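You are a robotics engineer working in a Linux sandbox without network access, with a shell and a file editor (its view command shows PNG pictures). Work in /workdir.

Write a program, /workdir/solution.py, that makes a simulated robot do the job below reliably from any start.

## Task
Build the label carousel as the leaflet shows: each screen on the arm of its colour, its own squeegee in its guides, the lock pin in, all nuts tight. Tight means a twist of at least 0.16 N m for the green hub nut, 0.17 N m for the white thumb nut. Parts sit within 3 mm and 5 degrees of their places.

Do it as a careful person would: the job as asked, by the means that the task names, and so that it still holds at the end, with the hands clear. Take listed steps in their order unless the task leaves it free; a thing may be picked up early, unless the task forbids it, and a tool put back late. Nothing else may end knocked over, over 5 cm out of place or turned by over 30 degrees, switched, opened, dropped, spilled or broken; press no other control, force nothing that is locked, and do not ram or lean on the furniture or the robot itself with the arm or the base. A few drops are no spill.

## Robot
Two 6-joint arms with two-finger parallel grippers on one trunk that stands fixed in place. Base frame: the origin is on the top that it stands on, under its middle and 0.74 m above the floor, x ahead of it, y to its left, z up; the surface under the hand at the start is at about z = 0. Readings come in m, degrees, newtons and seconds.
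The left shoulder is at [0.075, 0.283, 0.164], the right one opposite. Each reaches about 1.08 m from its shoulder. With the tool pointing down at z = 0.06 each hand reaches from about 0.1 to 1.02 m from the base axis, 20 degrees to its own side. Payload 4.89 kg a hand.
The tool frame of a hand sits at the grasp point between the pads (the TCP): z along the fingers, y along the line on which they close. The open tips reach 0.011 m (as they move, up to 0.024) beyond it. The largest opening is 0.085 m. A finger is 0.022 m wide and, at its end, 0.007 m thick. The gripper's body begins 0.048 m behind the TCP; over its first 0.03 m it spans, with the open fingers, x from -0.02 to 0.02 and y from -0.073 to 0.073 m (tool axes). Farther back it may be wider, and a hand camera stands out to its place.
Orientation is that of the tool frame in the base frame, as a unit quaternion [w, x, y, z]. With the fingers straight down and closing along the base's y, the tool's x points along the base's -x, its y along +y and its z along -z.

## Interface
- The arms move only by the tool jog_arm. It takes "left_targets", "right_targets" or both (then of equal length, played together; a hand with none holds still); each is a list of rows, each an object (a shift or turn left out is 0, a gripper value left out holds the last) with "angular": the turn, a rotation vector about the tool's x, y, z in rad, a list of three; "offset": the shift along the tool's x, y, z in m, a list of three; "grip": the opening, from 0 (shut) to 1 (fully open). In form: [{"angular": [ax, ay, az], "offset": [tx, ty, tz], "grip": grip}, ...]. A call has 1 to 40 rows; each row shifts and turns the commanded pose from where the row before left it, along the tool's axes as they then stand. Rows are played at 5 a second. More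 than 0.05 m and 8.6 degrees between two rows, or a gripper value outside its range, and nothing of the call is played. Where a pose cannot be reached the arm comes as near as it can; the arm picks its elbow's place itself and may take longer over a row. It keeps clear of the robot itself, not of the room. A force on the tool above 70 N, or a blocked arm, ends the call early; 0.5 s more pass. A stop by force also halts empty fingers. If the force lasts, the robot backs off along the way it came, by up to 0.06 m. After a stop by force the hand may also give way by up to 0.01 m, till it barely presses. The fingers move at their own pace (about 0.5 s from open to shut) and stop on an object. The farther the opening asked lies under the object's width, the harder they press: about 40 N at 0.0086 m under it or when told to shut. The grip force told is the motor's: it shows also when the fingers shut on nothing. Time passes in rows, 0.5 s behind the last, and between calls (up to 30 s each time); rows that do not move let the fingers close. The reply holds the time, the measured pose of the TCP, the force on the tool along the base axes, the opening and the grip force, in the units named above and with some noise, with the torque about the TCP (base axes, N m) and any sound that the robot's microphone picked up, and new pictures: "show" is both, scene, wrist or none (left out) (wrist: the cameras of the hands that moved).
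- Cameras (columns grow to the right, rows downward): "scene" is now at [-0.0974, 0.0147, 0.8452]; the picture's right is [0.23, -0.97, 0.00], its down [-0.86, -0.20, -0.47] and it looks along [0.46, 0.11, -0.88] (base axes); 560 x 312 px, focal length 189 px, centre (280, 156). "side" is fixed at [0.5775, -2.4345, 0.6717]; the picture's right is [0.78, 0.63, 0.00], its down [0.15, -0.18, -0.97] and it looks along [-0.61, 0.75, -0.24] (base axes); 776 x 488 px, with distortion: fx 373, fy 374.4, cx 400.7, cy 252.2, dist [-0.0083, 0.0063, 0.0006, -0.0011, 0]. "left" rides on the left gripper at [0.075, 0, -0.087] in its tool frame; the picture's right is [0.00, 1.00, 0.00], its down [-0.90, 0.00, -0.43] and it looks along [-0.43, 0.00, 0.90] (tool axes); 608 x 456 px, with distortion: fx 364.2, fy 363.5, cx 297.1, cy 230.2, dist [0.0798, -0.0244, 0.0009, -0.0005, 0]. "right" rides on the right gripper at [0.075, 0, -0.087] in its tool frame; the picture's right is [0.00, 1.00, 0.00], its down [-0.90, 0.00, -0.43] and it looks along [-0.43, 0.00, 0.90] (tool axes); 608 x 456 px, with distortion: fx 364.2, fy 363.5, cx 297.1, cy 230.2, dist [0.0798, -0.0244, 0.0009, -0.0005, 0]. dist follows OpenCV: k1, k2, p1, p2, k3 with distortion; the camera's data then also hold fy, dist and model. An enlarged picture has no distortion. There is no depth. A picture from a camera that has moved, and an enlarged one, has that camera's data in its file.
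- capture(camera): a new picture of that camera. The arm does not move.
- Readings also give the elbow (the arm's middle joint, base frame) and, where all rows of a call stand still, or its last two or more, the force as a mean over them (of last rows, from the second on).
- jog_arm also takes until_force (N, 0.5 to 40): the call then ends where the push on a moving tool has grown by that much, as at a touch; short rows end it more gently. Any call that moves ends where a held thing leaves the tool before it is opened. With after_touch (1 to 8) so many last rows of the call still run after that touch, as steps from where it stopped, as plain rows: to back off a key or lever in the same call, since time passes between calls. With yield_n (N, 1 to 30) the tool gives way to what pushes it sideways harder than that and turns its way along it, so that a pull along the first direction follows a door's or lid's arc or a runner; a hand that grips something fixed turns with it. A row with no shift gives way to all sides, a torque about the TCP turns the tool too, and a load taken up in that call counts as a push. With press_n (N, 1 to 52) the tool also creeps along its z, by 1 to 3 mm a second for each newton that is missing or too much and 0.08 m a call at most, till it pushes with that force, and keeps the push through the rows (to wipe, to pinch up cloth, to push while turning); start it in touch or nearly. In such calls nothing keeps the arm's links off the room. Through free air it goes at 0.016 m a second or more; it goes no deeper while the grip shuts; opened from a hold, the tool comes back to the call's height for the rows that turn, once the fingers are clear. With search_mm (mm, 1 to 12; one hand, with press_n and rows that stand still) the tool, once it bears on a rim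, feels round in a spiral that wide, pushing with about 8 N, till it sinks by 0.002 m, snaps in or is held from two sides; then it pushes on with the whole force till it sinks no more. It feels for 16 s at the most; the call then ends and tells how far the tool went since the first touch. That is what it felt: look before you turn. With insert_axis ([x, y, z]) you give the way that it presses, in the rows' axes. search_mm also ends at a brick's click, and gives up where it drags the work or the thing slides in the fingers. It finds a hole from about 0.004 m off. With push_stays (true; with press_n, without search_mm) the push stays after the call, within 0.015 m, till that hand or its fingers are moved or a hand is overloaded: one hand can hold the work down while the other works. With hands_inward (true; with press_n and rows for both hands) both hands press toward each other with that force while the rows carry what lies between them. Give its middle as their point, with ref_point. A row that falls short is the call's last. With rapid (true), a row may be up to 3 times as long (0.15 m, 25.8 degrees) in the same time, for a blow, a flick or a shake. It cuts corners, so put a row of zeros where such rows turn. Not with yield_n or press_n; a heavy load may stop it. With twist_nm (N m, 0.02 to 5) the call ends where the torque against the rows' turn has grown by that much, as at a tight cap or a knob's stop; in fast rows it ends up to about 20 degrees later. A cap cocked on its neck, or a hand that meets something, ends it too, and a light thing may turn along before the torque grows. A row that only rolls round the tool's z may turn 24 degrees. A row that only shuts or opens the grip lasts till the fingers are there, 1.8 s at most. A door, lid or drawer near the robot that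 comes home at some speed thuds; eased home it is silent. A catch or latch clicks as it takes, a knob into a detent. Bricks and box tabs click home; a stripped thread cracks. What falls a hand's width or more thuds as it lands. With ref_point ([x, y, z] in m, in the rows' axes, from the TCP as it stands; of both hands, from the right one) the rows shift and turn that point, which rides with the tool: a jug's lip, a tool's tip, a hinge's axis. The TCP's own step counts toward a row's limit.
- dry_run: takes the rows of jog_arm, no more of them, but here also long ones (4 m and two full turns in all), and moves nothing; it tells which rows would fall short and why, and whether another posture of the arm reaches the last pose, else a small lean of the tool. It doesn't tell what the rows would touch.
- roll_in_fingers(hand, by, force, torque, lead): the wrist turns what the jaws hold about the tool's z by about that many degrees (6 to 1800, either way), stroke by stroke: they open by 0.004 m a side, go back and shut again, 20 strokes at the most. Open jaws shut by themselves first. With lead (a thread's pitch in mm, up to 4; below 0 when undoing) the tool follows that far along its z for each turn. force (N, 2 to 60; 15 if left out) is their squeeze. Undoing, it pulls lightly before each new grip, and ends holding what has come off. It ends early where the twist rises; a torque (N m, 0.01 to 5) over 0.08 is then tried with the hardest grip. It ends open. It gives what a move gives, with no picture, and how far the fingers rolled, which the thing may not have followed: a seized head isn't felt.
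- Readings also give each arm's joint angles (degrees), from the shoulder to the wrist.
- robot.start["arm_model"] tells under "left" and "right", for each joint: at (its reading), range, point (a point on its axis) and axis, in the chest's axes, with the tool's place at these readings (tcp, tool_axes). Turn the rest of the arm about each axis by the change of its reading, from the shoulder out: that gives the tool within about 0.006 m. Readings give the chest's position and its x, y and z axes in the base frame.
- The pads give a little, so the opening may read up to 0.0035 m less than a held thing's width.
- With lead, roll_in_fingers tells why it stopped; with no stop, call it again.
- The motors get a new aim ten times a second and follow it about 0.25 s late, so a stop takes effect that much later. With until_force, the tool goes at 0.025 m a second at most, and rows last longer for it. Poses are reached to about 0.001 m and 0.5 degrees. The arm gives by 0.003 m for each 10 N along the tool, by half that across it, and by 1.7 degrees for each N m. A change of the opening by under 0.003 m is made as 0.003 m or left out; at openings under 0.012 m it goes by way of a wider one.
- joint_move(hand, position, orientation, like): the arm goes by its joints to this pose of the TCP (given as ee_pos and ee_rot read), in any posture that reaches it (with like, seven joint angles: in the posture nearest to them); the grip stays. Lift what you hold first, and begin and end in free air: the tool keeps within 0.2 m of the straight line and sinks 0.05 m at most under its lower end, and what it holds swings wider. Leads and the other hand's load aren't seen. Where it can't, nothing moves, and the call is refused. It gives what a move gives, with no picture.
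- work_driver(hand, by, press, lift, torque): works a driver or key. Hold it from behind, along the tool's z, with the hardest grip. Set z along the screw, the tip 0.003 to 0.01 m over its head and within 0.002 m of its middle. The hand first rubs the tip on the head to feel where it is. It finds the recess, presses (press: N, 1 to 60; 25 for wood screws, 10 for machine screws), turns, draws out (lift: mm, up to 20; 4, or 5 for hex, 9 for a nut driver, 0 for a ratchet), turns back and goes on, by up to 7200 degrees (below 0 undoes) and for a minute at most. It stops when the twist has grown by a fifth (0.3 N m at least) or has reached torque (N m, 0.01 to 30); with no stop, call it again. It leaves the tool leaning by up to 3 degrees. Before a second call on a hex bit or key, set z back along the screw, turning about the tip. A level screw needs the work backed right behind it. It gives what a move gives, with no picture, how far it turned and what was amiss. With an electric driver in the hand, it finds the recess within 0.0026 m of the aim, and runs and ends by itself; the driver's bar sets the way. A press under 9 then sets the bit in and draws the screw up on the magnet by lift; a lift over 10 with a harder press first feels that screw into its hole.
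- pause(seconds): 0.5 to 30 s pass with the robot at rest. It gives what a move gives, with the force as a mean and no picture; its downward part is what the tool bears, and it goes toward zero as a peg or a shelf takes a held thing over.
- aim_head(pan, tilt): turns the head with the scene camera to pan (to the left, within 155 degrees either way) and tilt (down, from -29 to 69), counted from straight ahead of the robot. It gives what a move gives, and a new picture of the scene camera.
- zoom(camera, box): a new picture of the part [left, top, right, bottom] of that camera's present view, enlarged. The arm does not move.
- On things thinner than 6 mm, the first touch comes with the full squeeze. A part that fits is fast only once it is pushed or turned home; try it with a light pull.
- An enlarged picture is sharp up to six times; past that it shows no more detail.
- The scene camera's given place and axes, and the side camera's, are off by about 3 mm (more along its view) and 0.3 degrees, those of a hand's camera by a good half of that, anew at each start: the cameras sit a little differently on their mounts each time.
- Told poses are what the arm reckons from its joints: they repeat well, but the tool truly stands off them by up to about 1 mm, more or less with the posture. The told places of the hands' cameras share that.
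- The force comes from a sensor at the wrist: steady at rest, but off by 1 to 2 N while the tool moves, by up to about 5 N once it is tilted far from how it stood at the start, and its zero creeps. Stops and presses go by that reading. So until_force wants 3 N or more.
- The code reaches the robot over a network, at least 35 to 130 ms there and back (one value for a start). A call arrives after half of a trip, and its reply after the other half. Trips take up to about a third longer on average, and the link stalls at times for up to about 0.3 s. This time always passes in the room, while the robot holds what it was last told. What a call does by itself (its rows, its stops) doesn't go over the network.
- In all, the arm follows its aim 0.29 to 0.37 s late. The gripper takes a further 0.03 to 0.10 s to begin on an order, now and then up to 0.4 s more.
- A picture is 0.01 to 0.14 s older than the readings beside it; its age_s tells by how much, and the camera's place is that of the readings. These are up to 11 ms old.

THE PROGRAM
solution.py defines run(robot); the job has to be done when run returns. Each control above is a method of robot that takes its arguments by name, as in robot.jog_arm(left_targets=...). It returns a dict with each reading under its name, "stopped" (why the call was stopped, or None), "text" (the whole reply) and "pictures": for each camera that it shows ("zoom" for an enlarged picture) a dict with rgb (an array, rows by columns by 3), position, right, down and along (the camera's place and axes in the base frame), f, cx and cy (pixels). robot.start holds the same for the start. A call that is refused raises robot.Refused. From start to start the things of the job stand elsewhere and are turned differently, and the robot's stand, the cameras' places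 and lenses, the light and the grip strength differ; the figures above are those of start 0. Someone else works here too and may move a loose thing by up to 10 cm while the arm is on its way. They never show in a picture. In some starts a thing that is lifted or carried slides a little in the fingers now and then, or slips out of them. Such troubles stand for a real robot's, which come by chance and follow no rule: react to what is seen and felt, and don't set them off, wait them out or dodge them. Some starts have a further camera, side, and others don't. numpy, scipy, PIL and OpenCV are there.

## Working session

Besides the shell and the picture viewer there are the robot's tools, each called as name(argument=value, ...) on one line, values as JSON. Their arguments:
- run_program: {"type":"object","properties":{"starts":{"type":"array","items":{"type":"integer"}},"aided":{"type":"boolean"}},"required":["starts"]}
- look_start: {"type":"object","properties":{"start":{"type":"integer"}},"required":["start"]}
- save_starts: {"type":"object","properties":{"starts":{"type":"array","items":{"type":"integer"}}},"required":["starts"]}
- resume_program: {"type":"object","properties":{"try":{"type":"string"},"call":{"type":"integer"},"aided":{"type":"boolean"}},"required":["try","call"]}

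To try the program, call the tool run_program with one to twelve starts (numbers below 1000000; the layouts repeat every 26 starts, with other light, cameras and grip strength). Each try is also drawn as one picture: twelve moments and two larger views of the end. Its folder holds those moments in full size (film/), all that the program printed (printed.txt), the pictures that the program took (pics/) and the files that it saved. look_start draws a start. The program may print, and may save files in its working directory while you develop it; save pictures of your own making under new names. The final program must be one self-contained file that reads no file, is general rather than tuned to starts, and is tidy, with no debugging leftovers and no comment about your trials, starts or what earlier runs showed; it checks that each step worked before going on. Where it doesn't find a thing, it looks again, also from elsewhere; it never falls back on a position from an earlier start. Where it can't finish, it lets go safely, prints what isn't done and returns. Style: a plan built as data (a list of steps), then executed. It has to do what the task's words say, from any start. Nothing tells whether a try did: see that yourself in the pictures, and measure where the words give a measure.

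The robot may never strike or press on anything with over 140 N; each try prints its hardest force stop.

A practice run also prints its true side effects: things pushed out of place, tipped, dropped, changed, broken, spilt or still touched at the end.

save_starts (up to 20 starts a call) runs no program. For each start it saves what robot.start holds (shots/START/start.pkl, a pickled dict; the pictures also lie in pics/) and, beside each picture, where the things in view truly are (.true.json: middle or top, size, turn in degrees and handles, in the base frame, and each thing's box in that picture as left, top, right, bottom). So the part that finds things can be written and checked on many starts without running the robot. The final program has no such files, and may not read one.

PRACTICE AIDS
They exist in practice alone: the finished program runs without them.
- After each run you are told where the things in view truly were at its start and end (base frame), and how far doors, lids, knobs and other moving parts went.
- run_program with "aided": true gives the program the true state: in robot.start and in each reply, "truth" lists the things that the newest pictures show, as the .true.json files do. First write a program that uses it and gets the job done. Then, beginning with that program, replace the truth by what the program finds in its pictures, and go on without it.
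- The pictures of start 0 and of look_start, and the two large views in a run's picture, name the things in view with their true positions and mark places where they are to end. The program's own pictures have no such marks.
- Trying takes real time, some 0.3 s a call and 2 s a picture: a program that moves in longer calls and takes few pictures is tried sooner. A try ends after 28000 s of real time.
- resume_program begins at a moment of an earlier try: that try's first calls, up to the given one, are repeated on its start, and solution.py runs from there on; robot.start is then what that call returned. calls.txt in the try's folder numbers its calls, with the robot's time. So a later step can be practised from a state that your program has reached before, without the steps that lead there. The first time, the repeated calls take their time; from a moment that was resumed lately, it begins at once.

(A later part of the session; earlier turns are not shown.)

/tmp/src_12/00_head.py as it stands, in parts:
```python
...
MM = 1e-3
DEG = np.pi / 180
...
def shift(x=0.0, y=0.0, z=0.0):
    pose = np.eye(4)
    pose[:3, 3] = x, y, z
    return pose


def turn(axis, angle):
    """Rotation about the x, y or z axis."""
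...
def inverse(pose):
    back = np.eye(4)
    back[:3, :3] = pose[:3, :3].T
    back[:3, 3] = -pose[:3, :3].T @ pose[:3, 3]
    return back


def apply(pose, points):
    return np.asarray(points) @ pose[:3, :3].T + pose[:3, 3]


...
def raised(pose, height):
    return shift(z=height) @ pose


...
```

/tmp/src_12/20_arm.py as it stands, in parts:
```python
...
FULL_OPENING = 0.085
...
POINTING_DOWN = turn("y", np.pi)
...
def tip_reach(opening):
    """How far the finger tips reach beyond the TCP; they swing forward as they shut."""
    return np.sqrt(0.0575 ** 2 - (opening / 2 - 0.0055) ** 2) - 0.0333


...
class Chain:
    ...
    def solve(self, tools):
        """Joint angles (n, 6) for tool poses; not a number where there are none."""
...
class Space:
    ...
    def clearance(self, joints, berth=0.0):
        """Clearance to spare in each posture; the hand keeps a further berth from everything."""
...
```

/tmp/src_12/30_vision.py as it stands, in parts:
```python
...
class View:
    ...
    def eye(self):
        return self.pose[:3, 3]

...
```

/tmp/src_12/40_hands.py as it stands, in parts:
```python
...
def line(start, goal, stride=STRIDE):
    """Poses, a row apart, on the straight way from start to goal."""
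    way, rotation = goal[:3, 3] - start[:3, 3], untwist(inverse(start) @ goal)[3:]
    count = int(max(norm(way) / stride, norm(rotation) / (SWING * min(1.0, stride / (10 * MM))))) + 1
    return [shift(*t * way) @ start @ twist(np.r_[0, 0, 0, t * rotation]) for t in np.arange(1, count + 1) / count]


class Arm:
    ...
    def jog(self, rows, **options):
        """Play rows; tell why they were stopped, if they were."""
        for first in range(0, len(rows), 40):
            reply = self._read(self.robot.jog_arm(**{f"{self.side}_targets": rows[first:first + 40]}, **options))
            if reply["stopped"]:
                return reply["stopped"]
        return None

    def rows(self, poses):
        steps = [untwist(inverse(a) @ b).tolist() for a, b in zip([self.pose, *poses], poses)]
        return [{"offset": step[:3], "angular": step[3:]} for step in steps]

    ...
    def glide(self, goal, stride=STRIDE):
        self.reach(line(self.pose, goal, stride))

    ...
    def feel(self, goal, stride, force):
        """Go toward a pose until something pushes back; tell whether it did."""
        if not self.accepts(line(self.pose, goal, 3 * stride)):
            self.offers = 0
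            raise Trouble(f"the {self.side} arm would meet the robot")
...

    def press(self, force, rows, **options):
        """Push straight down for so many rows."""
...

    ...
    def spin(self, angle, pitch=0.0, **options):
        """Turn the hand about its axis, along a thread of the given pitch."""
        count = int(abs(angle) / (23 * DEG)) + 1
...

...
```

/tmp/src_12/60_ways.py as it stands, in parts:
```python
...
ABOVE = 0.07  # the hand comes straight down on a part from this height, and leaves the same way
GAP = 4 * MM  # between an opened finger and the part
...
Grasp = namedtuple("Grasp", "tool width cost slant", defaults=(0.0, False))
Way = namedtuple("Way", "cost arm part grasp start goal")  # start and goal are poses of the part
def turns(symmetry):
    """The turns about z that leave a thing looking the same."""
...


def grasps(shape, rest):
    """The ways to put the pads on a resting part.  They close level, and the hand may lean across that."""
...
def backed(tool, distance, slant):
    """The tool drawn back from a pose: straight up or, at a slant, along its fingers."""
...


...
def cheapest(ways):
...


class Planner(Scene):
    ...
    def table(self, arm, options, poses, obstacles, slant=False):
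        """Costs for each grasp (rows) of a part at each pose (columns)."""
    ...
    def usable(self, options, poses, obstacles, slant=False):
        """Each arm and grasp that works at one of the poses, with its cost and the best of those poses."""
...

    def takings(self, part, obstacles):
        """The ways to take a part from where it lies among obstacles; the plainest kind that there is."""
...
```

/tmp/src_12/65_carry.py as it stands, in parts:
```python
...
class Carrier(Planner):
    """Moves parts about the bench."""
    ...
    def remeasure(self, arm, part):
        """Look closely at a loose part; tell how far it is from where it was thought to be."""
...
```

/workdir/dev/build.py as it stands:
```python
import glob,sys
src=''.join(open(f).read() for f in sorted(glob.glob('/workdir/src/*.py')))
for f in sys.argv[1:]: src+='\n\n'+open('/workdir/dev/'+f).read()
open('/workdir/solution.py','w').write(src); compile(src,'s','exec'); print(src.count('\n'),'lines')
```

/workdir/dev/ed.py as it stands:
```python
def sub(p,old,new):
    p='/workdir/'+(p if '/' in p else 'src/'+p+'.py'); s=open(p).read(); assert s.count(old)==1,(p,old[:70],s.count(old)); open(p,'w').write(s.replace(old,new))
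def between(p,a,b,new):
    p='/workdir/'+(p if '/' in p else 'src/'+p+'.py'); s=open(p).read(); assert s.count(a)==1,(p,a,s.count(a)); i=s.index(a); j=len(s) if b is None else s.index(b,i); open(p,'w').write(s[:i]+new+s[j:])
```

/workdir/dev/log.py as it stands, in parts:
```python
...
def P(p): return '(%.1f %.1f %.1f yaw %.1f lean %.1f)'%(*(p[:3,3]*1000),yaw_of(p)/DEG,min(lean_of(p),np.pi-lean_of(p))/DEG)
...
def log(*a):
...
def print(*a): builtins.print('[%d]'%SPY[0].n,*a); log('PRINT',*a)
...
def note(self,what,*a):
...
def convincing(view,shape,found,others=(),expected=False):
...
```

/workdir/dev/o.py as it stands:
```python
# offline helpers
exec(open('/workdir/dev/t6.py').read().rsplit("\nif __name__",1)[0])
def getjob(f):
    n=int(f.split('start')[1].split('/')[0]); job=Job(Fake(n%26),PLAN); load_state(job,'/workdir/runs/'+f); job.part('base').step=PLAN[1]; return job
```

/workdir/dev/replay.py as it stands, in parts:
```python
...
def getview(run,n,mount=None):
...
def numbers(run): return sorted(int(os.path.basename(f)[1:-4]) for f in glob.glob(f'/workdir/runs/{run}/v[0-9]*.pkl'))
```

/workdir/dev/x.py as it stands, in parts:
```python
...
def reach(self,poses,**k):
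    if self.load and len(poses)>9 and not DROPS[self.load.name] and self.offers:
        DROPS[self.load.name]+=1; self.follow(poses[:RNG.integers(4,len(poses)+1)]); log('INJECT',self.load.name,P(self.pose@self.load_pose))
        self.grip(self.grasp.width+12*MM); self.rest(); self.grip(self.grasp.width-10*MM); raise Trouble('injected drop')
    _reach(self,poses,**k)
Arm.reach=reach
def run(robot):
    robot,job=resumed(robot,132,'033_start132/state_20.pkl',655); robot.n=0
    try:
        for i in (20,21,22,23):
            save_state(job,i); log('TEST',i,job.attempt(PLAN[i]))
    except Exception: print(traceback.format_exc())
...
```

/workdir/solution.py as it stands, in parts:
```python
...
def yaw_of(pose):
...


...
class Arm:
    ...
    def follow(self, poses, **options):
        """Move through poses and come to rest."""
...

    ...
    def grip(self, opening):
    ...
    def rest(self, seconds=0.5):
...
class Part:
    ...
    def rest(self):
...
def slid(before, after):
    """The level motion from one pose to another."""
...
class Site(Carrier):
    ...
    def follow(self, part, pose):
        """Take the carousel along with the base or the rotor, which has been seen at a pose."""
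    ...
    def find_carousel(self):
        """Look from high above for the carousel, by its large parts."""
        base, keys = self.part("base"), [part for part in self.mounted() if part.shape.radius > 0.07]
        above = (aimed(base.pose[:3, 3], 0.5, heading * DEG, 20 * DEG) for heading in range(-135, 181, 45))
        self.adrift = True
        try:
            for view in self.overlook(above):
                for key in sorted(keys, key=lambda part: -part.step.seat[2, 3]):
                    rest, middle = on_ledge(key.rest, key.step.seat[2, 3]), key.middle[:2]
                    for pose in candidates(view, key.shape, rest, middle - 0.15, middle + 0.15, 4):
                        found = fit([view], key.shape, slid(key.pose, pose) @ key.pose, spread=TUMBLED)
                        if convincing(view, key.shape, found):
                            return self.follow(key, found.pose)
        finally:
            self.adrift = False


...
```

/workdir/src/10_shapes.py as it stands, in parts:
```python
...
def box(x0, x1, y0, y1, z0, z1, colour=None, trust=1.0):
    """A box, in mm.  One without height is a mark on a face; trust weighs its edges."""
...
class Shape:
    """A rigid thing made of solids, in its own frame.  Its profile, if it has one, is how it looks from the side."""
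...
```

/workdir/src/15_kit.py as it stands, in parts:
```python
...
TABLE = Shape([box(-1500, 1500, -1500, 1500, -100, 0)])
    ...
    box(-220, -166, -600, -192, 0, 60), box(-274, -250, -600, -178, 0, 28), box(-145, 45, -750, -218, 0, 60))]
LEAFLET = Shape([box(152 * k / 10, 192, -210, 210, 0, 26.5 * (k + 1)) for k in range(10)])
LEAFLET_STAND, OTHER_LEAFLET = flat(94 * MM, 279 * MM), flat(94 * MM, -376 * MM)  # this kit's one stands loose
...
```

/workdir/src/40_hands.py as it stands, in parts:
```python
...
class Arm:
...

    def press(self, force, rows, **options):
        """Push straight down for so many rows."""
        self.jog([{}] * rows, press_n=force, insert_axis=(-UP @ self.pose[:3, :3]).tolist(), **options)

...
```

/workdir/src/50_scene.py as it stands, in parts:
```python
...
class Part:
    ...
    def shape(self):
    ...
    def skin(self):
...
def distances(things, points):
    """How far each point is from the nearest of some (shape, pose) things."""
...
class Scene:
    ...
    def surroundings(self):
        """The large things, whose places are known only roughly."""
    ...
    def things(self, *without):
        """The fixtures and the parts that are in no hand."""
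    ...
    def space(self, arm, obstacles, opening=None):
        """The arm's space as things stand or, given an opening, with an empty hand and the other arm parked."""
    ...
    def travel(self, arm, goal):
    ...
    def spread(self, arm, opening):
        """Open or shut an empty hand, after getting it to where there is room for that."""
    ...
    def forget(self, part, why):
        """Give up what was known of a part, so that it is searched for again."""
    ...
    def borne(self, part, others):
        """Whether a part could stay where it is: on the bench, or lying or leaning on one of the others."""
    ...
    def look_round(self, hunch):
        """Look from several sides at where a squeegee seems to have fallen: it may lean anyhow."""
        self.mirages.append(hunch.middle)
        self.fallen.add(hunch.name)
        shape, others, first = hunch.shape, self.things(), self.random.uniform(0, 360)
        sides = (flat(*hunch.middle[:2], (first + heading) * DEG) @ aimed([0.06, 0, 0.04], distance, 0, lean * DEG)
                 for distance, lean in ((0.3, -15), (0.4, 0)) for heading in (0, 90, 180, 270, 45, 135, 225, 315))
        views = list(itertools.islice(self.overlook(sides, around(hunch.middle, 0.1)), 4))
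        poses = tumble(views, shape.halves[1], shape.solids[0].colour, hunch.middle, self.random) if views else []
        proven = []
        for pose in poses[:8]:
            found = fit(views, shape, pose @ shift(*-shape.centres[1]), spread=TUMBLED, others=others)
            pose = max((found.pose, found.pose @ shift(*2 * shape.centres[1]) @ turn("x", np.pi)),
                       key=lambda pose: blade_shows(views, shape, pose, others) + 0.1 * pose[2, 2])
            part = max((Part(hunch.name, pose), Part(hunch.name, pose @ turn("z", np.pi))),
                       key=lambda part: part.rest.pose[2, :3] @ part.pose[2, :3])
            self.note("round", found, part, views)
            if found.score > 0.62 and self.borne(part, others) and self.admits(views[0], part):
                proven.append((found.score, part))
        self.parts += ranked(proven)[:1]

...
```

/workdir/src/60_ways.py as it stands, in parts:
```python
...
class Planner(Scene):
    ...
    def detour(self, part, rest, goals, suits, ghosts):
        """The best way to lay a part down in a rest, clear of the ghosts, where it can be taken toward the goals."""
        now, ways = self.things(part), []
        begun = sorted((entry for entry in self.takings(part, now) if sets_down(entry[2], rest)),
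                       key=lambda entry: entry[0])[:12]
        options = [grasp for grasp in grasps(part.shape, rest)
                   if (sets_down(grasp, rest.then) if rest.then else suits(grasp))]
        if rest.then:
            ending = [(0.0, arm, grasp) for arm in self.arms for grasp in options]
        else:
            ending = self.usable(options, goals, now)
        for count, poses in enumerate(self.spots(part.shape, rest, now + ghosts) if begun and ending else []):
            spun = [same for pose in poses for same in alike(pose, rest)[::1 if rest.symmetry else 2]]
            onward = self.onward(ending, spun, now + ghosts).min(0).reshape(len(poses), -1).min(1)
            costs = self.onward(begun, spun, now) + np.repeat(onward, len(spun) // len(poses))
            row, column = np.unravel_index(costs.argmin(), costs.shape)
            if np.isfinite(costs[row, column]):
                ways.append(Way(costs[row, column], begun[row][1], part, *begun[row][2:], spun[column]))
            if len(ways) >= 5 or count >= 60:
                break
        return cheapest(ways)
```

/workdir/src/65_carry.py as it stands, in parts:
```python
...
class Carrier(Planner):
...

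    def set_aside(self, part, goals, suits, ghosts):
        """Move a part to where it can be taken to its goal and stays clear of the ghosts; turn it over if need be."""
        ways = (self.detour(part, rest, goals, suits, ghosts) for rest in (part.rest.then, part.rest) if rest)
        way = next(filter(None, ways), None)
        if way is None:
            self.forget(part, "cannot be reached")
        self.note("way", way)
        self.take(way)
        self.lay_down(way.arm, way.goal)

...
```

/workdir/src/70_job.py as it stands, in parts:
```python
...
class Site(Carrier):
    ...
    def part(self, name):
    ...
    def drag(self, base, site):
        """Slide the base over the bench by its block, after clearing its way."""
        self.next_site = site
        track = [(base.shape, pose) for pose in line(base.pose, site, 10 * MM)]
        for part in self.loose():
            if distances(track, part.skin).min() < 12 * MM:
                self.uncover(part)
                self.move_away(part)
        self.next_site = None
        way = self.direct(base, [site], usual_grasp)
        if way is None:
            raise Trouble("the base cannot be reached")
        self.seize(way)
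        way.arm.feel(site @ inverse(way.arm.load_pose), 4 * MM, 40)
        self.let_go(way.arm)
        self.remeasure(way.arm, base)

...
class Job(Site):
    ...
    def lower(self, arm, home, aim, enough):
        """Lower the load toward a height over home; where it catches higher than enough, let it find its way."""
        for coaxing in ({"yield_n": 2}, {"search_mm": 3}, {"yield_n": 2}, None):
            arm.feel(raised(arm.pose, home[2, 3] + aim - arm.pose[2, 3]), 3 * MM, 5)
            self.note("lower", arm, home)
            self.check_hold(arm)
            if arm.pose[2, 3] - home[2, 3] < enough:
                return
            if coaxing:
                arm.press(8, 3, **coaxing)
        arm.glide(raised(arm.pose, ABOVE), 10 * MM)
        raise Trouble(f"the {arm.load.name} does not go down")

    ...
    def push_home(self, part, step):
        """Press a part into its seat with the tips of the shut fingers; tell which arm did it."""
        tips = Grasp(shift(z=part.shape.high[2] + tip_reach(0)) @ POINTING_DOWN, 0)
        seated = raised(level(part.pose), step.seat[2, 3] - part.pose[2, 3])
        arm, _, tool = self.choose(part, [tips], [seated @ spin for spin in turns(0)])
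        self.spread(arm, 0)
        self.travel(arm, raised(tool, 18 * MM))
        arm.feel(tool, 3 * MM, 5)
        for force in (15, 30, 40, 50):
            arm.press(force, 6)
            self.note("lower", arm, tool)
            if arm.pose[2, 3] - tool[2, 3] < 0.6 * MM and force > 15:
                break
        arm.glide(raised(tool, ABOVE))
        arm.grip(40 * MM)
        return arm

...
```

```bash
cd /workdir && grep -v "dry_run\|check" runs/040_start132/log.txt | awk '!/round/ || c++%8==0' | cut -c1-200 | head -24; ls runs/040_start132/pics | sed -n 1,60p | tr '\n' ' '
```

```text
[0 t0 c0] STATE 20
[0 t0 c0] WAY yellow squeegee left cost 1.07 pick (520.7 181.0 60.0 yaw 180.0 lean 36.0) place (218.5 454.5 119.0 yaw -178.1 lean 36.0)
[13 t1291 c1] INJECT yellow squeegee (387.7 392.9 125.0 yaw 1.0 lean 1.4)
[16 t1295 c1] PRINT slide on yellow squeegee (yellow screen): injected drop
[16 t1295 c1] PRINT slide on yellow squeegee (yellow screen): the yellow squeegee is not in the fingers
[28 t1314 c4]   round yellow squeegee score 0.81 share 0.49 [559.21 390.15   6.37] [-1.    0.04 -0.01] borne False [19, 22, 25, 28]
[68 t1541 c203]   round yellow squeegee score 0.91 share 0.89 [559.39 389.66   5.12] [-1.   -0.   -0.01] borne True [58, 61, 64, 68]
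[68 t1541 c206] PRINT slide on yellow squeegee (yellow screen): the yellow squeegee cannot be reached
[81 t1573 c208]   round yellow squeegee score 0.87 share 0.81 [559.41 389.44   4.67] [-1.    0.   -0.01] borne True [71, 74, 78, 81]
[81 t1573 c211] PRINT slide on yellow squeegee (yellow screen): the yellow squeegee cannot be reached
[93 t1599 c214]   round yellow squeegee score 0.89 share 0.80 [559.4  389.38   4.74] [-1.  0. -0.] borne True [84, 87, 90, 93]
[93 t1599 c217] PRINT slide on yellow squeegee (yellow screen): the yellow squeegee cannot be reached
[93 t1599 c217] TEST 20 False
[93 t1599 c217] STATE 21
[107 t1634 c219]   round yellow squeegee score 0.86 share 0.74 [559.46 389.46   4.7 ] [-1. -0. -0.] borne True [97, 101, 104, 107]
[107 t1634 c222] WAY red squeegee left cost 0.09 pick (448.8 181.1 57.0 yaw 180.0 lean 0.0) place (377.1 299.7 116.0 yaw -89.4 lean 0.0)
[120 t1658 c222] INJECT red squeegee (452.7 305.4 113.3 yaw 69.4 lean 0.1)
[121 t1658 c222]      > jog_arm {} heard: thud
[123 t1661 c222] PRINT slide on red squeegee (red screen): injected drop
[123 t1661 c222] PRINT slide on red squeegee (red screen): the red squeegee is not in the fingers
[136 t1683 c225]   round red squeegee score 0.80 share 0.65 [459.15 331.44   5.26] [-1.    0.01 -0.03] borne True [126, 130, 133, 136]
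[136 t1683 c228] WAY red squeegee left cost 3.69 pick (482.9 320.3 24.3 yaw 153.9 lean 30.2) place (209.8 155.0 24.3 yaw 90.0 lean 30.0)
[151 t1709 c228]   held score 0.93 n 75 change in tool [ 0.57 -0.49  0.47  0.08 -0.65  0.11] opening 54.0
[154 t1714 c228]      > jog_arm {'until_force': 5} touch
1008_zoom.json 1008_zoom.png 1010_zoom.json 1010_zoom.png 1017_zoom.json 1017_zoom.png 713_zoom.json 713_zoom.png 718_zoom.json 718_zoom.png 732_zoom.json 732_zoom.png 735_zoom.json 735_zoom.png 738_zoom.json 738_zoom.png 741_zoom.json 741_zoom.png 745_zoom.json 745_zoom.png 746_zoom.json 746_zoom.png 747_zoom.json 747_zoom.png 749_zoom.json 749_zoom.png 750_zoom.json 750_zoom.png 751_zoom.json 751_zoom.png 752_zoom.json 752_zoom.png 753_zoom.json 753_zoom.png 754_zoom.json 754_zoom.png 755_zoom.json 755_zoom.png 756_zoom.json 756_zoom.png 757_zoom.json 757_zoom.png 758_zoom.json 758_zoom.png 760_zoom.json 760_zoom.png 761_zoom.json 761_zoom.png 762_zoom.json 762_zoom.png 763_zoom.json 763_zoom.png 764_zoom.json 764_zoom.png 765_zoom.json 765_zoom.png 766_zoom.json 766_zoom.png 767_zoom.json 767_zoom.png 
```

```bash
cd /workdir && cat > /tmp/g.py <<'E'
exec(open("/workdir/dev/o.py").read())
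run='040_start132'
ims=[cv2.resize(getview(run,n).rgb[...,::-1],(400,300)) for n in (19,22,25,28,71,74,78,81)]
cv2.imwrite('/tmp/m.png',np.vstack([np.hstack(ims[:4]),np.hstack(ims[4:])]))
E
python /tmp/g.py; grep -v "dry_run\|check" runs/040_start132/log.txt | awk '!/round/ || c++%8==0' | cut -c1-170 | grep "INJECT\|round\|WAY\|TEST" | tail -16
```

```text
[107 t1634 c222] WAY red squeegee left cost 0.09 pick (448.8 181.1 57.0 yaw 180.0 lean 0.0) place (377.1 299.7 116.0 yaw -89.4 lean 0.0)
[120 t1658 c222] INJECT red squeegee (452.7 305.4 113.3 yaw 69.4 lean 0.1)
[136 t1683 c225]   round red squeegee score 0.80 share 0.65 [459.15 331.44   5.26] [-1.    0.01 -0.03] borne True [126, 130, 133, 136]
[136 t1683 c228] WAY red squeegee left cost 3.69 pick (482.9 320.3 24.3 yaw 153.9 lean 30.2) place (209.8 155.0 24.3 yaw 90.0 lean 30.0)
[157 t1717 c228] WAY red squeegee left cost 2.06 pick (229.4 180.8 20.9 yaw 179.2 lean 54.0) place (376.9 315.6 110.9 yaw 90.6 lean 36.0)
[179 t1748 c230] TEST 21 True
[179 t1748 c230] WAY blue squeegee left cost 0.00 pick (550.8 181.0 57.0 yaw 180.0 lean 0.0) place (534.7 464.4 116.0 yaw -178.5 lean 0.0)
[192 t1768 c230] INJECT blue squeegee (535.3 464.5 100.7 yaw 1.5 lean 0.5)
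[198 t1773 c231] WAY blue squeegee left cost 0.21 pick (533.8 463.9 115.5 yaw -178.1 lean 0.2) place (534.7 464.4 116.0 yaw -178.5 lean 0.0)
[220 t1800 c231] TEST 22 True
[220 t1800 c232] WAY black squeegee left cost 0.01 pick (482.8 181.0 57.0 yaw 180.0 lean 0.0) place (370.6 619.5 116.0 yaw -88.7 lean 0.0)
[233 t1816 c232] INJECT black squeegee (503.1 293.4 85.4 yaw 19.3 lean 0.5)
[248 t1840 c235]   round black squeegee score 0.89 share 0.89 [533.32 302.34   4.79] [-1.   -0.   -0.01] borne True [239, 242, 245, 248]
[248 t1840 c238] WAY black squeegee right cost 3.31 pick (521.3 297.9 19.4 yaw -159.5 lean 0.7) place (203.3 192.4 19.5 yaw 120.0 lean 0.0)
[272 t1885 c238] WAY black squeegee left cost 2.56 pick (219.7 165.6 20.9 yaw 120.0 lean 54.1) place (370.9 603.5 110.9 yaw -88.7 lean 36.0)
[297 t1926 c239] TEST 23 True
```

View /tmp/m.png

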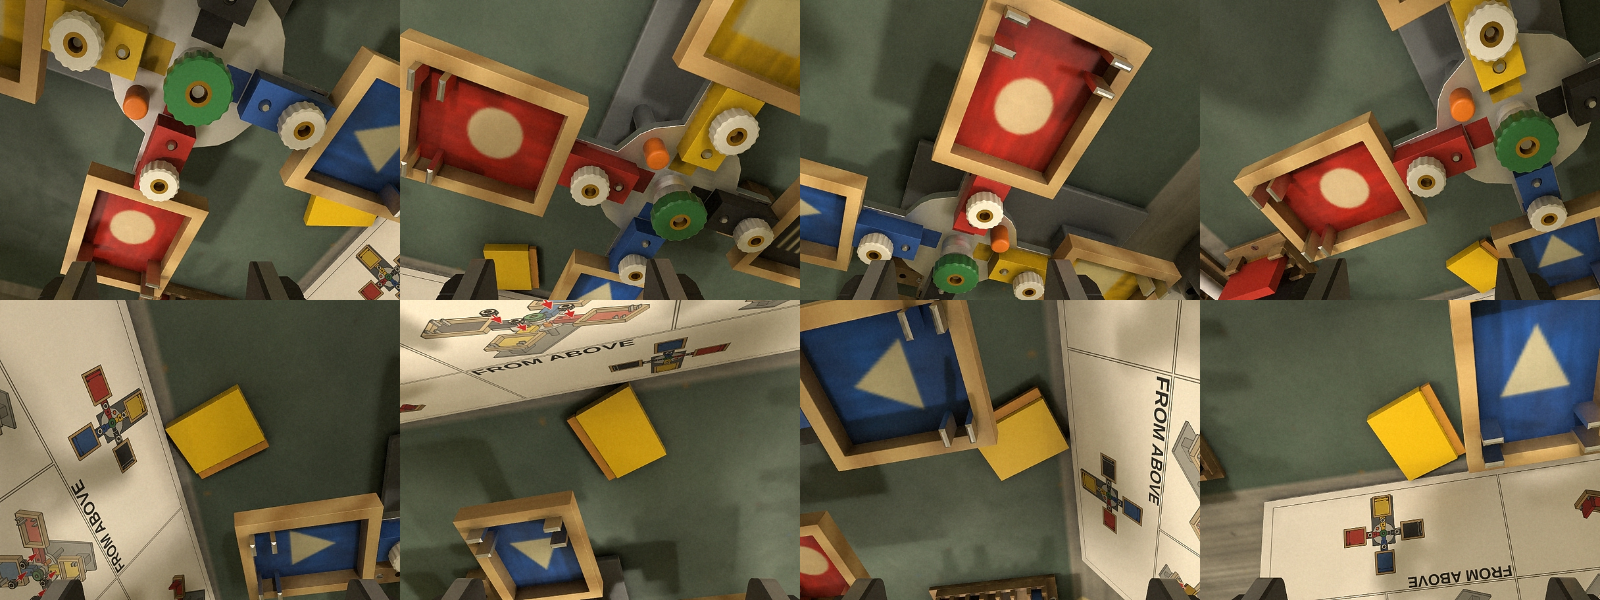

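```bash
cd /workdir && python - <<'E'
exec(open('/workdir/dev/ed.py').read())
sub('15_kit','''LEAFLET = Shape([box(152 * k / 10, 192, -210, 210, 0, 26.5 * (k + 1)) for k in range(10)])''',
'''LEAFLET = Shape([box(0.574 * low, 192, -210, 210, 0, high)  # it slopes back
                 for low, high in itertools.pairwise([*range(0, 106, 13), *range(130, 266, 27)])])''')
sub('50_scene','''if found.score > 0.62 and self.borne(part, others) and''','''if found.score > 0.62 and self.borne(part, [*others, (TABLE, np.eye(4))]) and''')
E
python dev/build.py log.py x.py; python -V; cat > /tmp/g.py <<'E'
exec(open("/workdir/dev/o.py").read())
job=getjob('040_start132/state_22.pkl'); p=job.part('yellow squeegee')
t=time.time(); w=job.takings(p,job.things(p)); print(len(w),time.time()-t)
print(distances(job.surroundings(),p.skin).min())
for arm in job.arms:
  best=[]
  for g in grasps(p.shape,p.rest):
    sp=job.space(arm,job.things(p)+[(TABLE,np.eye(4))],g.width+2*GAP); T=p.pose@g.tool
    best.append((min(sp.clearance(arm.chain.solve([raised(T,h) for h in (0,0.02,0.04,0.07)]))),g.width,P(T)))
  print(arm.side,sorted(best)[-3:])
E
python /tmp/g.py
```

```text
2606 lines
Python 3.13.15
0 0.07839846611022949
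0.002644970203045882
right [(np.float64(-0.01491531861280114), 0.063, '(561.6 383.8 22.3 yaw -69.3 lean 29.9)'), (np.float64(-0.00955020462264343), 0.063, '(556.0 398.7 22.3 yaw -69.3 lean 29.9)'), (np.float64(-0.009550204622643207), 0.063, '(556.0 398.7 22.3 yaw 110.7 lean 29.9)')]
left [(np.float64(-0.0061918945623142185), 0.063, '(555.3 400.4 21.4 yaw 110.8 lean 14.9)'), (np.float64(-0.003178527429871346), 0.063, '(554.9 401.6 19.2 yaw -69.2 lean 0.1)'), (np.float64(-0.003178527429871346), 0.063, '(554.9 401.6 19.2 yaw 110.8 lean 0.1)')]
```

```bash
cd /workdir && python - <<'E'
exec(open('/workdir/dev/ed.py').read())
sub('40_hands','''    def press(self, force, rows, **options):
        """Push straight down for so many rows."""
        self.jog([{}] * rows, press_n''','''    def press(self, force, rows, **options):
        """Push straight down while rows are played."""
        self.jog(rows, press_n''')
sub('70_job','arm.press(8, 3, **coaxing)','arm.press(8, [{}] * 3, **coaxing)')
sub('70_job','arm.press(force, 6)','arm.press(force, [{}] * 6)')
sub('60_ways','''            if len(ways) >= 5 or count >= 60:
                break
        return cheapest(ways)
''','''            if len(ways) >= 5 or count >= 60:
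                break
        return cheapest(ways)

    def drawings(self, part, distance):
        """The ways to draw a part by a distance, under the shut fingers' tips, to where it can be gripped."""
        others = self.things(part)
        top = shift(*apply(part.pose, part.shape.centres[0])[:2], part.skin[:, 2].max())
        tips = [Grasp(POINTING_DOWN @ turn("y", lean * DEG) @ shift(lean / 4 * MM, 0, -tip_reach(0)), 0)
                for lean in (0, 20, -20, 40, -40)]
        begun = self.usable(tips, [top @ spin for spin in turns(0)], others, slant=True)
        for motion in (shift(*distance * spin[:3, 0]) for spin in turns(12) if begun):
            track = part.skin + np.linspace(0.25, 1, 4)[:, None, None] * motion[:3, 3]
            free = distances(others + self.surroundings(), track).min() > MM
            after = [entry[0] for entry in self.takings(Part(part.name, motion @ part.pose), others)] if free else []
            for cost, arm, grasp, pose in begun:
                if after and self.table(arm, [grasp], [motion @ pose], others, slant=True) < np.inf:
                    yield Way(cost + min(after) + 1 / len(after), arm, part, grasp, pose, motion @ pose)
''')
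sub('65_carry','''        if way is None:
            self.forget(part, "cannot be reached")
''','''        if way is None:
            return self.draw_out(part)
''')
sub('65_carry','''    def set_aside(self''','''    def draw_out(self, part):
        """Set the shut fingers on a part that they cannot get round, and draw it to where they can."""
        way = next(filter(None, (cheapest(self.drawings(part, distance)) for distance in (0.035, 0.07))), None)
        if way is None:
            self.forget(part, "cannot be reached")
        arm, tool, motion = way.arm, way.start @ way.grasp.tool, way.goal @ inverse(way.start)
        self.note("way", way)
        self.spread(arm, 0)
        self.travel(arm, backed(tool, 40 * MM, True))
        if arm.feel(backed(tool, -8 * MM, True), 4 * MM, 4):
            arm.press(6, arm.rows(line(arm.pose, motion @ arm.pose, 3 * MM)))
            part.pose = motion @ part.pose
        arm.glide(backed(arm.pose, ABOVE, True), 20 * MM)
        self.spread(arm, FULL_OPENING)
        self.remeasure(arm, part)

    def set_aside(self''')
s=open('/workdir/dev/x.py').read()
s=s.replace("def run(robot):","""_aside=Carrier.set_aside
def set_aside(self,part,*a):
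    if DROPS[part.name]==1:
        DROPS[part.name]+=1; log('DRAW',part.middle*1e3); self.draw_out(part); log('DRAWN',part.middle*1e3)
    else: _aside(self,part,*a)
Carrier.set_aside=set_aside
def run(robot):""").replace("RNG.integers(4,len(poses)+1)","RNG.integers(1,len(poses)*3//4)")
open('/workdir/dev/x.py','w').write(s)
E
python dev/build.py log.py x.py; cat > /tmp/g.py <<'E'
exec(open("/workdir/dev/o.py").read())
job=getjob('040_start132/state_22.pkl'); p=job.part('yellow squeegee')
t=time.time(); w=cheapest(job.drawings(p,0.035)); print(time.time()-t,w.cost,w.arm.side,P(w.start@w.grasp.tool),P(w.goal@w.grasp.tool))
E
python /tmp/g.py
```

```text
2643 lines
1.0450921058654785 1.1657665609652246 left (563.0 380.1 33.7 yaw 150.0 lean 0.0) (563.0 345.1 33.7 yaw 150.0 lean 0.0)
```

```bash
cd /workdir && sed -i 's/backed(tool, -8 \* MM, True), 4 \* MM, 4/backed(tool, -16 * MM, True), 4 * MM, 4/' src/65_carry.py && python dev/build.py log.py x.py && python -c "import ast;ast.parse(open('/workdir/solution.py').read());print('ok')"
```

```text
2643 lines
ok
```

resume_program(try="033_start132", call=655, aided=true)

```text
start 132: the program ran to its end; ended at 1634 s after 232 calls; force stops 0; side effects: none; picture: runs/041_start132/film.png
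truly, at the start (base frame, m): carousel base middle [0.313, 0.459, 0.047], turned -88.0 degrees; white platen middle [0.364, 0.318, 0.006], turned -92.0 degrees; four-armed rotor middle [0.378, 0.7, 0.017], turned -168.0 degrees; yellow screen middle [0.516, 0.326, 0.014], turned 9.0 degrees; small yellow squeegee middle [0.517, 0.181, 0.033], turned -90.0 degrees; red screen middle [0.165, 0.621, 0.014], turned 166.0 degrees; small red squeegee middle [0.449, 0.181, 0.033], turned -90.0 degrees; blue screen middle [0.533, 0.599, 0.014], turned -178.0 degrees; small blue squeegee middle [0.551, 0.181, 0.033], turned -90.0 degrees; black screen middle [0.216, 0.289, 0.014], turned 78.0 degrees; small black squeegee middle [0.483, 0.181, 0.033], turned -90.0 degrees; orange lock pin middle [0.436, 0.565, 0.007], turned 0.0 degrees; green hub nut middle [0.469, 0.483, 0.008], turned 59.0 degrees; white thumb nut middle [0.615, 0.198, 0.008], turned -158.0 degrees; white thumb nut middle [0.353, 0.241, 0.008], turned -116.0 degrees; white thumb nut middle [0.401, 0.253, 0.008], turned -97.0 degrees
truly, at the end (base frame, m): carousel base middle [0.313, 0.459, 0.047], turned -88.0 degrees; four-armed rotor middle [0.374, 0.461, 0.071], turned -88.0 degrees; yellow screen middle [0.27, 0.456, 0.076], turned -87.0 degrees; small yellow squeegee middle [0.215, 0.454, 0.091], turned -87.0 degrees; red screen middle [0.377, 0.357, 0.076], turned 1.0 degrees; small red squeegee middle [0.379, 0.301, 0.091], turned 1.0 degrees; blue screen middle [0.478, 0.465, 0.076], turned 92.0 degrees; small blue squeegee middle [0.534, 0.467, 0.091], turned -88.0 degrees; black screen middle [0.37, 0.565, 0.076], turned -178.0 degrees; small black squeegee middle [0.371, 0.555, 0.091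], turned 2.0 degrees; orange lock pin middle [0.35, 0.434, 0.061], turned -96.0 degrees; green hub nut middle [0.374, 0.46, 0.09], turned 57.0 degrees; white thumb nut middle [0.372, 0.521, 0.085], turned -140.0 degrees; white thumb nut middle [0.376, 0.401, 0.085], turned -38.0 degrees; white thumb nut middle [0.314, 0.458, 0.085], turned -21.0 degrees; white thumb nut middle [0.434, 0.463, 0.085], turned 54.0 degrees
[17] slide on yellow squeegee (yellow screen): injected drop
[17] slide on yellow squeegee (yellow screen): the yellow squeegee is not in the fingers
[69] slide on red squeegee (red screen): injected drop
[69] slide on red squeegee (red screen): the red squeegee is not in the fingers
[120] slide on blue squeegee (blue screen): injected drop
[120] slide on blue squeegee (blue screen): the blue squeegee is not in the fingers
[170] slide on black squeegee (black screen): injected drop
[176] slide on black squeegee (black screen): the black screen is not where it was
[196] slide on black squeegee (black screen): the black squeegee is not in the fingers
```

```bash
cd /workdir && grep -v "dry_run" runs/041_start132/log.txt | awk '!/round/ || c++%8==0' | cut -c1-190 | grep "INJECT\|round\|WAY\|TEST\|DRAW\|press" | head -24; echo; grep -v "dry_run" runs/041_start132/log.txt | awk '!/round/ || c++%8==0' | cut -c1-190 | sed -n '/STATE 23/,$p'; cat > /tmp/g.py <<'E'
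exec(open("/workdir/dev/o.py").read())
run='041_start132'
ns=[n for n in numbers(run) if n>168]; print(ns)
ims=[cv2.resize(getview(run,n).rgb[...,::-1],(320,240)) for n in ns[:15]]; ims+=[ims[0]*0]*(15-len(ims))
cv2.imwrite('/tmp/m.png',np.vstack([np.hstack(ims[i:i+5]) for i in (0,5,10)]))
E
python /tmp/g.py
```

```text
[0 t0 c0] WAY yellow squeegee left cost 1.07 pick (520.7 181.0 60.0 yaw 180.0 lean 36.0) place (218.5 454.5 119.0 yaw -178.1 lean 36.0)
[14 t1291 c1] INJECT yellow squeegee (516.8 181.7 76.5 yaw 0.0 lean 0.2)
[30 t1318 c4]   round yellow squeegee score 0.92 share 0.78 [516.51 183.1   37.84] [0.   0.17 0.98] borne True [20, 23, 26, 30]
[30 t1318 c6] WAY yellow squeegee left cost 1.41 pick (520.4 178.4 64.6 yaw -172.5 lean 37.1) place (218.5 454.5 119.0 yaw -178.1 lean 36.0)
[54 t1357 c7] TEST 20 True
[54 t1357 c7] WAY red squeegee left cost 0.09 pick (448.8 181.1 57.0 yaw 180.0 lean 0.0) place (377.1 299.7 116.0 yaw -89.4 lean 0.0)
[66 t1372 c7] INJECT red squeegee (449.1 181.7 76.0 yaw 0.2 lean 0.0)
[82 t1400 c10]   round red squeegee score 0.85 share 0.71 [446.94 185.24  37.96] [0.08 0.18 0.98] borne True [72, 76, 79, 82]
[82 t1400 c12] WAY red squeegee left cost 0.19 pick (445.2 180.9 61.5 yaw -179.7 lean 11.3) place (377.1 299.7 116.0 yaw 90.6 lean 0.0)
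[105 t1434 c13] TEST 21 True
[105 t1434 c13] WAY blue squeegee left cost 0.00 pick (550.8 181.0 57.0 yaw 180.0 lean 0.0) place (534.7 464.4 116.0 yaw -178.5 lean 0.0)
[117 t1450 c14] INJECT blue squeegee (562.2 251.7 83.9 yaw 0.7 lean 0.2)
[133 t1477 c17]   round blue squeegee score 0.93 share 0.92 [561.93 252.    26.78] [ 0. -0.  1.] borne True [123, 126, 129, 133]
[133 t1477 c19] WAY blue squeegee left cost 0.21 pick (561.9 252.0 50.8 yaw -179.3 lean 0.0) place (534.7 464.4 116.0 yaw -178.5 lean 0.0)
[154 t1512 c20] TEST 22 True
[154 t1512 c20] WAY black squeegee left cost 0.01 pick (482.8 181.0 57.0 yaw 180.0 lean 0.0) place (370.6 619.5 116.0 yaw -88.7 lean 0.0)
[167 t1530 c21] INJECT black squeegee (482.9 445.6 96.3 yaw 48.3 lean 0.6)
[186 t1560 c24] WAY black squeegee left cost 0.34 pick (486.6 180.9 57.0 yaw -172.8 lean 0.0) place (370.1 555.1 116.0 yaw -87.9 lean 0.0)
[209 t1596 c28]   round black squeegee score 0.90 share 0.74 [482.69 180.9   37.77] [-0.    0.17  0.99] borne True [199, 202, 205, 209]
[209 t1596 c30] WAY black squeegee left cost 0.29 pick (481.5 185.2 63.3 yaw -176.9 lean 15.4) place (370.1 554.1 117.9 yaw -87.9 lean 12.0)
[232 t1634 c33] TEST 23 True

[154 t1512 c20] STATE 23
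[154 t1512 c20] WAY black squeegee left cost 0.01 pick (482.8 181.0 57.0 yaw 180.0 lean 0.0) place (370.6 619.5 116.0 yaw -88.7 lean 0.0)
[158 t1517 c20]   check black squeegee (482.4 181.1 6.0 yaw 0.2 lean 0.0) score 0.97 n 123 col 0.70 OK
[167 t1530 c21] INJECT black squeegee (482.9 445.6 96.3 yaw 48.3 lean 0.6)
[170 t1533 c21] PRINT slide on black squeegee (black screen): injected drop
[173 t1536 c21]   held score 0.74 n 83 change in tool [-2.61  0.07 -1.25  0.06 17.99  1.13] opening 62.8
[173 t1536 c22]   host black screen score 0.52 n 56 (385.2 457.4 63.0 yaw 95.1 lean 0.5) change [ -1.91 -11.05   0.98  -0.17   0.28   3.82] 1 views
[176 t1546 c23]   check black screen (373.8 459.9 60.4 yaw 92.2 lean 0.2) score 0.80 n 440 col 3.85 no
[176 t1546 c23]   check black screen (364.1 715.5 60.3 yaw -87.9 lean 0.4) score 0.68 n 379 col 0.74 OK
[176 t1546 c23] PRINT slide on black squeegee (black screen): the black screen is not where it was
[179 t1552 c23]   held score 0.68 n 75 change in tool [-0.37  0.11 -0.68 -0.08  1.16  0.05] opening 62.8
[183 t1557 c23]      > jog_arm {'until_force': 5} touch
[186 t1560 c24]   check black squeegee (486.7 180.9 6.1 yaw 7.2 lean 0.0) score 0.69 n 88 col 0.99 OK
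[186 t1560 c24] WAY black squeegee left cost 0.34 pick (486.6 180.9 57.0 yaw -172.8 lean 0.0) place (370.1 555.1 116.0 yaw -87.9 lean 0.0)
[190 t1564 c25]   check black squeegee (485.1 182.0 6.1 yaw 4.6 lean 0.0) score 0.70 n 89 col 0.78 OK
[196 t1573 c25] PRINT slide on black squeegee (black screen): the black squeegee is not in the fingers
[209 t1596 c28]   round black squeegee score 0.90 share 0.74 [482.69 180.9   37.77] [-0.    0.17  0.99] borne True [199, 202, 205, 209]
[209 t1596 c30] WAY black squeegee left cost 0.29 pick (481.5 185.2 63.3 yaw -176.9 lean 15.4) place (370.1 554.1 117.9 yaw -87.9 lean 12.0)
[213 t1606 c30]   check black squeegee (482.5 176.1 11.5 yaw 1.0 lean 9.7) score 0.98 n 130 col 0.66 OK
[225 t1622 c30]   held score 0.83 n 93 change in tool [-0.71 -0.68  0.34  0.43 -0.29  0.07] opening 62.8
[225 t1622 c33]   host black screen score 0.78 n 408 (364.1 716.1 63.2 yaw -87.7 lean 0.6) change [-0.6  -0.02  1.12 -0.25  0.37  0.13] 2 views
[229 t1631 c33]   lower off [ 0.32 -0.23  0.08] F [-0.3 -0.1  0.2] M [ 0.06 -0.07  0.01] open 62.8
[232 t1634 c33]   placed black squeegee score 0.97 n 134 (371.1 554.6 63.8 yaw 92.4 lean 0.2) target (370.4 555.7 64.0 yaw -87.7 lean 0.0)
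[232 t1634 c33] TEST 23 True
[173, 176, 179, 186, 190, 199, 202, 205, 209, 213, 223, 225, 232]
```

View /tmp/m.png

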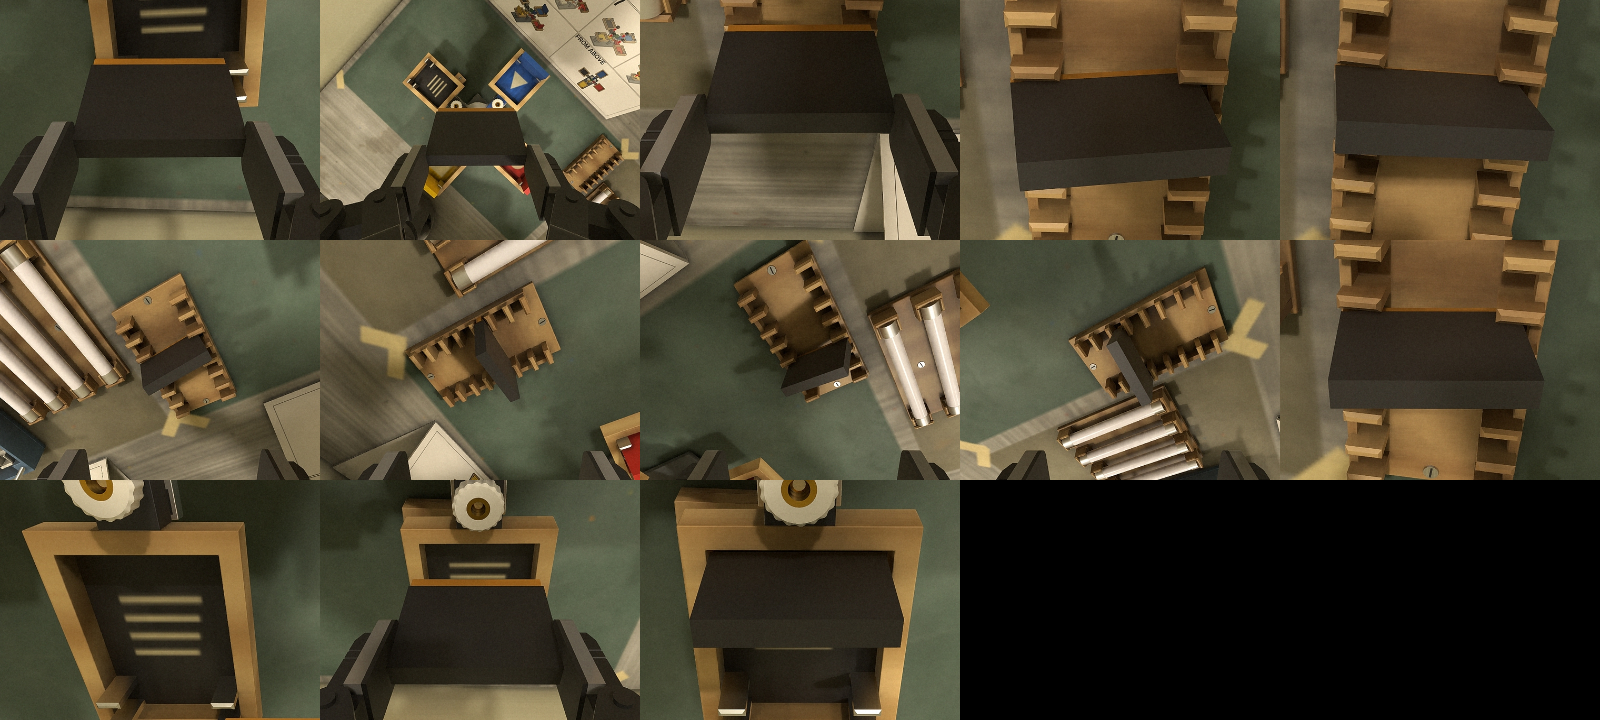

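```bash
cd /workdir && python - <<'E'
exec(open('/workdir/dev/ed.py').read())
sub('70_job','''                        if convincing(view, key.shape, found):
''','''                        if abs(yaw_of(slid(key.pose, found.pose))) < 60 * DEG and convincing(view, key.shape, found):
''')
sub('dev/x.py','RNG.integers(1,len(poses)*3//4)','RNG.integers(len(poses)*2//5,len(poses)-3)')
sub('dev/x.py','self.grip(self.grasp.width+12*MM); self.rest();','self.follow(line(self.pose,raised(self.pose,0.02))); self.grip(self.grasp.width+12*MM); self.rest();')
E
python dev/build.py log.py x.py && python -c "import ast;ast.parse(open('/workdir/solution.py').read());print('ok')"
```

```text
2643 lines
ok
```

resume_program(try="033_start132", call=655, aided=true)

```text
start 132: the program crashed; ended at 3120 s after 510 calls; force stops 0; side effects: none; picture: runs/042_start132/film.png
truly, at the start (base frame, m): carousel base middle [0.313, 0.459, 0.047], turned -88.0 degrees; white platen middle [0.364, 0.318, 0.006], turned -92.0 degrees; four-armed rotor middle [0.378, 0.7, 0.017], turned -168.0 degrees; yellow screen middle [0.516, 0.326, 0.014], turned 9.0 degrees; small yellow squeegee middle [0.517, 0.181, 0.033], turned -90.0 degrees; red screen middle [0.165, 0.621, 0.014], turned 166.0 degrees; small red squeegee middle [0.449, 0.181, 0.033], turned -90.0 degrees; blue screen middle [0.533, 0.599, 0.014], turned -178.0 degrees; small blue squeegee middle [0.551, 0.181, 0.033], turned -90.0 degrees; black screen middle [0.216, 0.289, 0.014], turned 78.0 degrees; small black squeegee middle [0.483, 0.181, 0.033], turned -90.0 degrees; orange lock pin middle [0.436, 0.565, 0.007], turned 0.0 degrees; green hub nut middle [0.469, 0.483, 0.008], turned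 59.0 degrees; white thumb nut middle [0.615, 0.198, 0.008], turned -158.0 degrees; white thumb nut middle [0.353, 0.241, 0.008], turned -116.0 degrees; white thumb nut middle [0.401, 0.253, 0.008], turned -97.0 degrees
truly, at the end (base frame, m): carousel base middle [0.313, 0.459, 0.047], turned -88.0 degrees; four-armed rotor middle [0.374, 0.46, 0.071], turned -89.0 degrees; yellow screen middle [0.27, 0.457, 0.076], turned -88.0 degrees; small yellow squeegee middle [0.437, 0.414, 0.027], turned -87.0 degrees; red screen middle [0.376, 0.356, 0.076], turned 0.0 degrees; small red squeegee middle [0.377, 0.301, 0.091], turned -180.0 degrees; blue screen middle [0.479, 0.464, 0.076], turned 91.0 degrees; small blue squeegee middle [0.535, 0.465, 0.091], turned -89.0 degrees; black screen middle [0.372, 0.565, 0.076], turned -179.0 degrees; small black squeegee middle [0.43, 0.513, 0.013], turned 171.0 degrees; orange lock pin middle [0.35, 0.434, 0.061], turned -95.0 degrees; green hub nut middle [0.374, 0.46, 0.09], turned 57.0 degrees; white thumb nut middle [0.373, 0.52, 0.086], turned -141.0 degrees; white thumb nut middle [0.376, 0.401, 0.085], turned -39.0 degrees; white thumb nut middle [0.314, 0.459, 0.086], turned -22.0 degrees; white thumb nut middle [0.434, 0.462, 0.085], turned 54.0 degrees
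[18] slide on yellow squeegee (yellow screen): injected drop
[18] slide on yellow squeegee (yellow screen): the yellow squeegee is not in the fingers
[31] slide on yellow squeegee (yellow screen): the yellow squeegee cannot be brought to its place
[31] slide on yellow squeegee (yellow screen): the yellow squeegee cannot be brought to its place
[31] slide on yellow squeegee (yellow screen): the yellow squeegee cannot be brought to its place
[49] slide on red squeegee (red screen): injected drop
[49] slide on red squeegee (red screen): the red squeegee is not in the fingers
[140] slide on blue squeegee (blue screen): injected drop
[140] slide on blue squeegee (blue screen): the blue squeegee is not in the fingers
[192] slide on black squeegee (black screen): injected drop
[192] slide on black squeegee (black screen): the black squeegee is not in the fingers
dev cap
```

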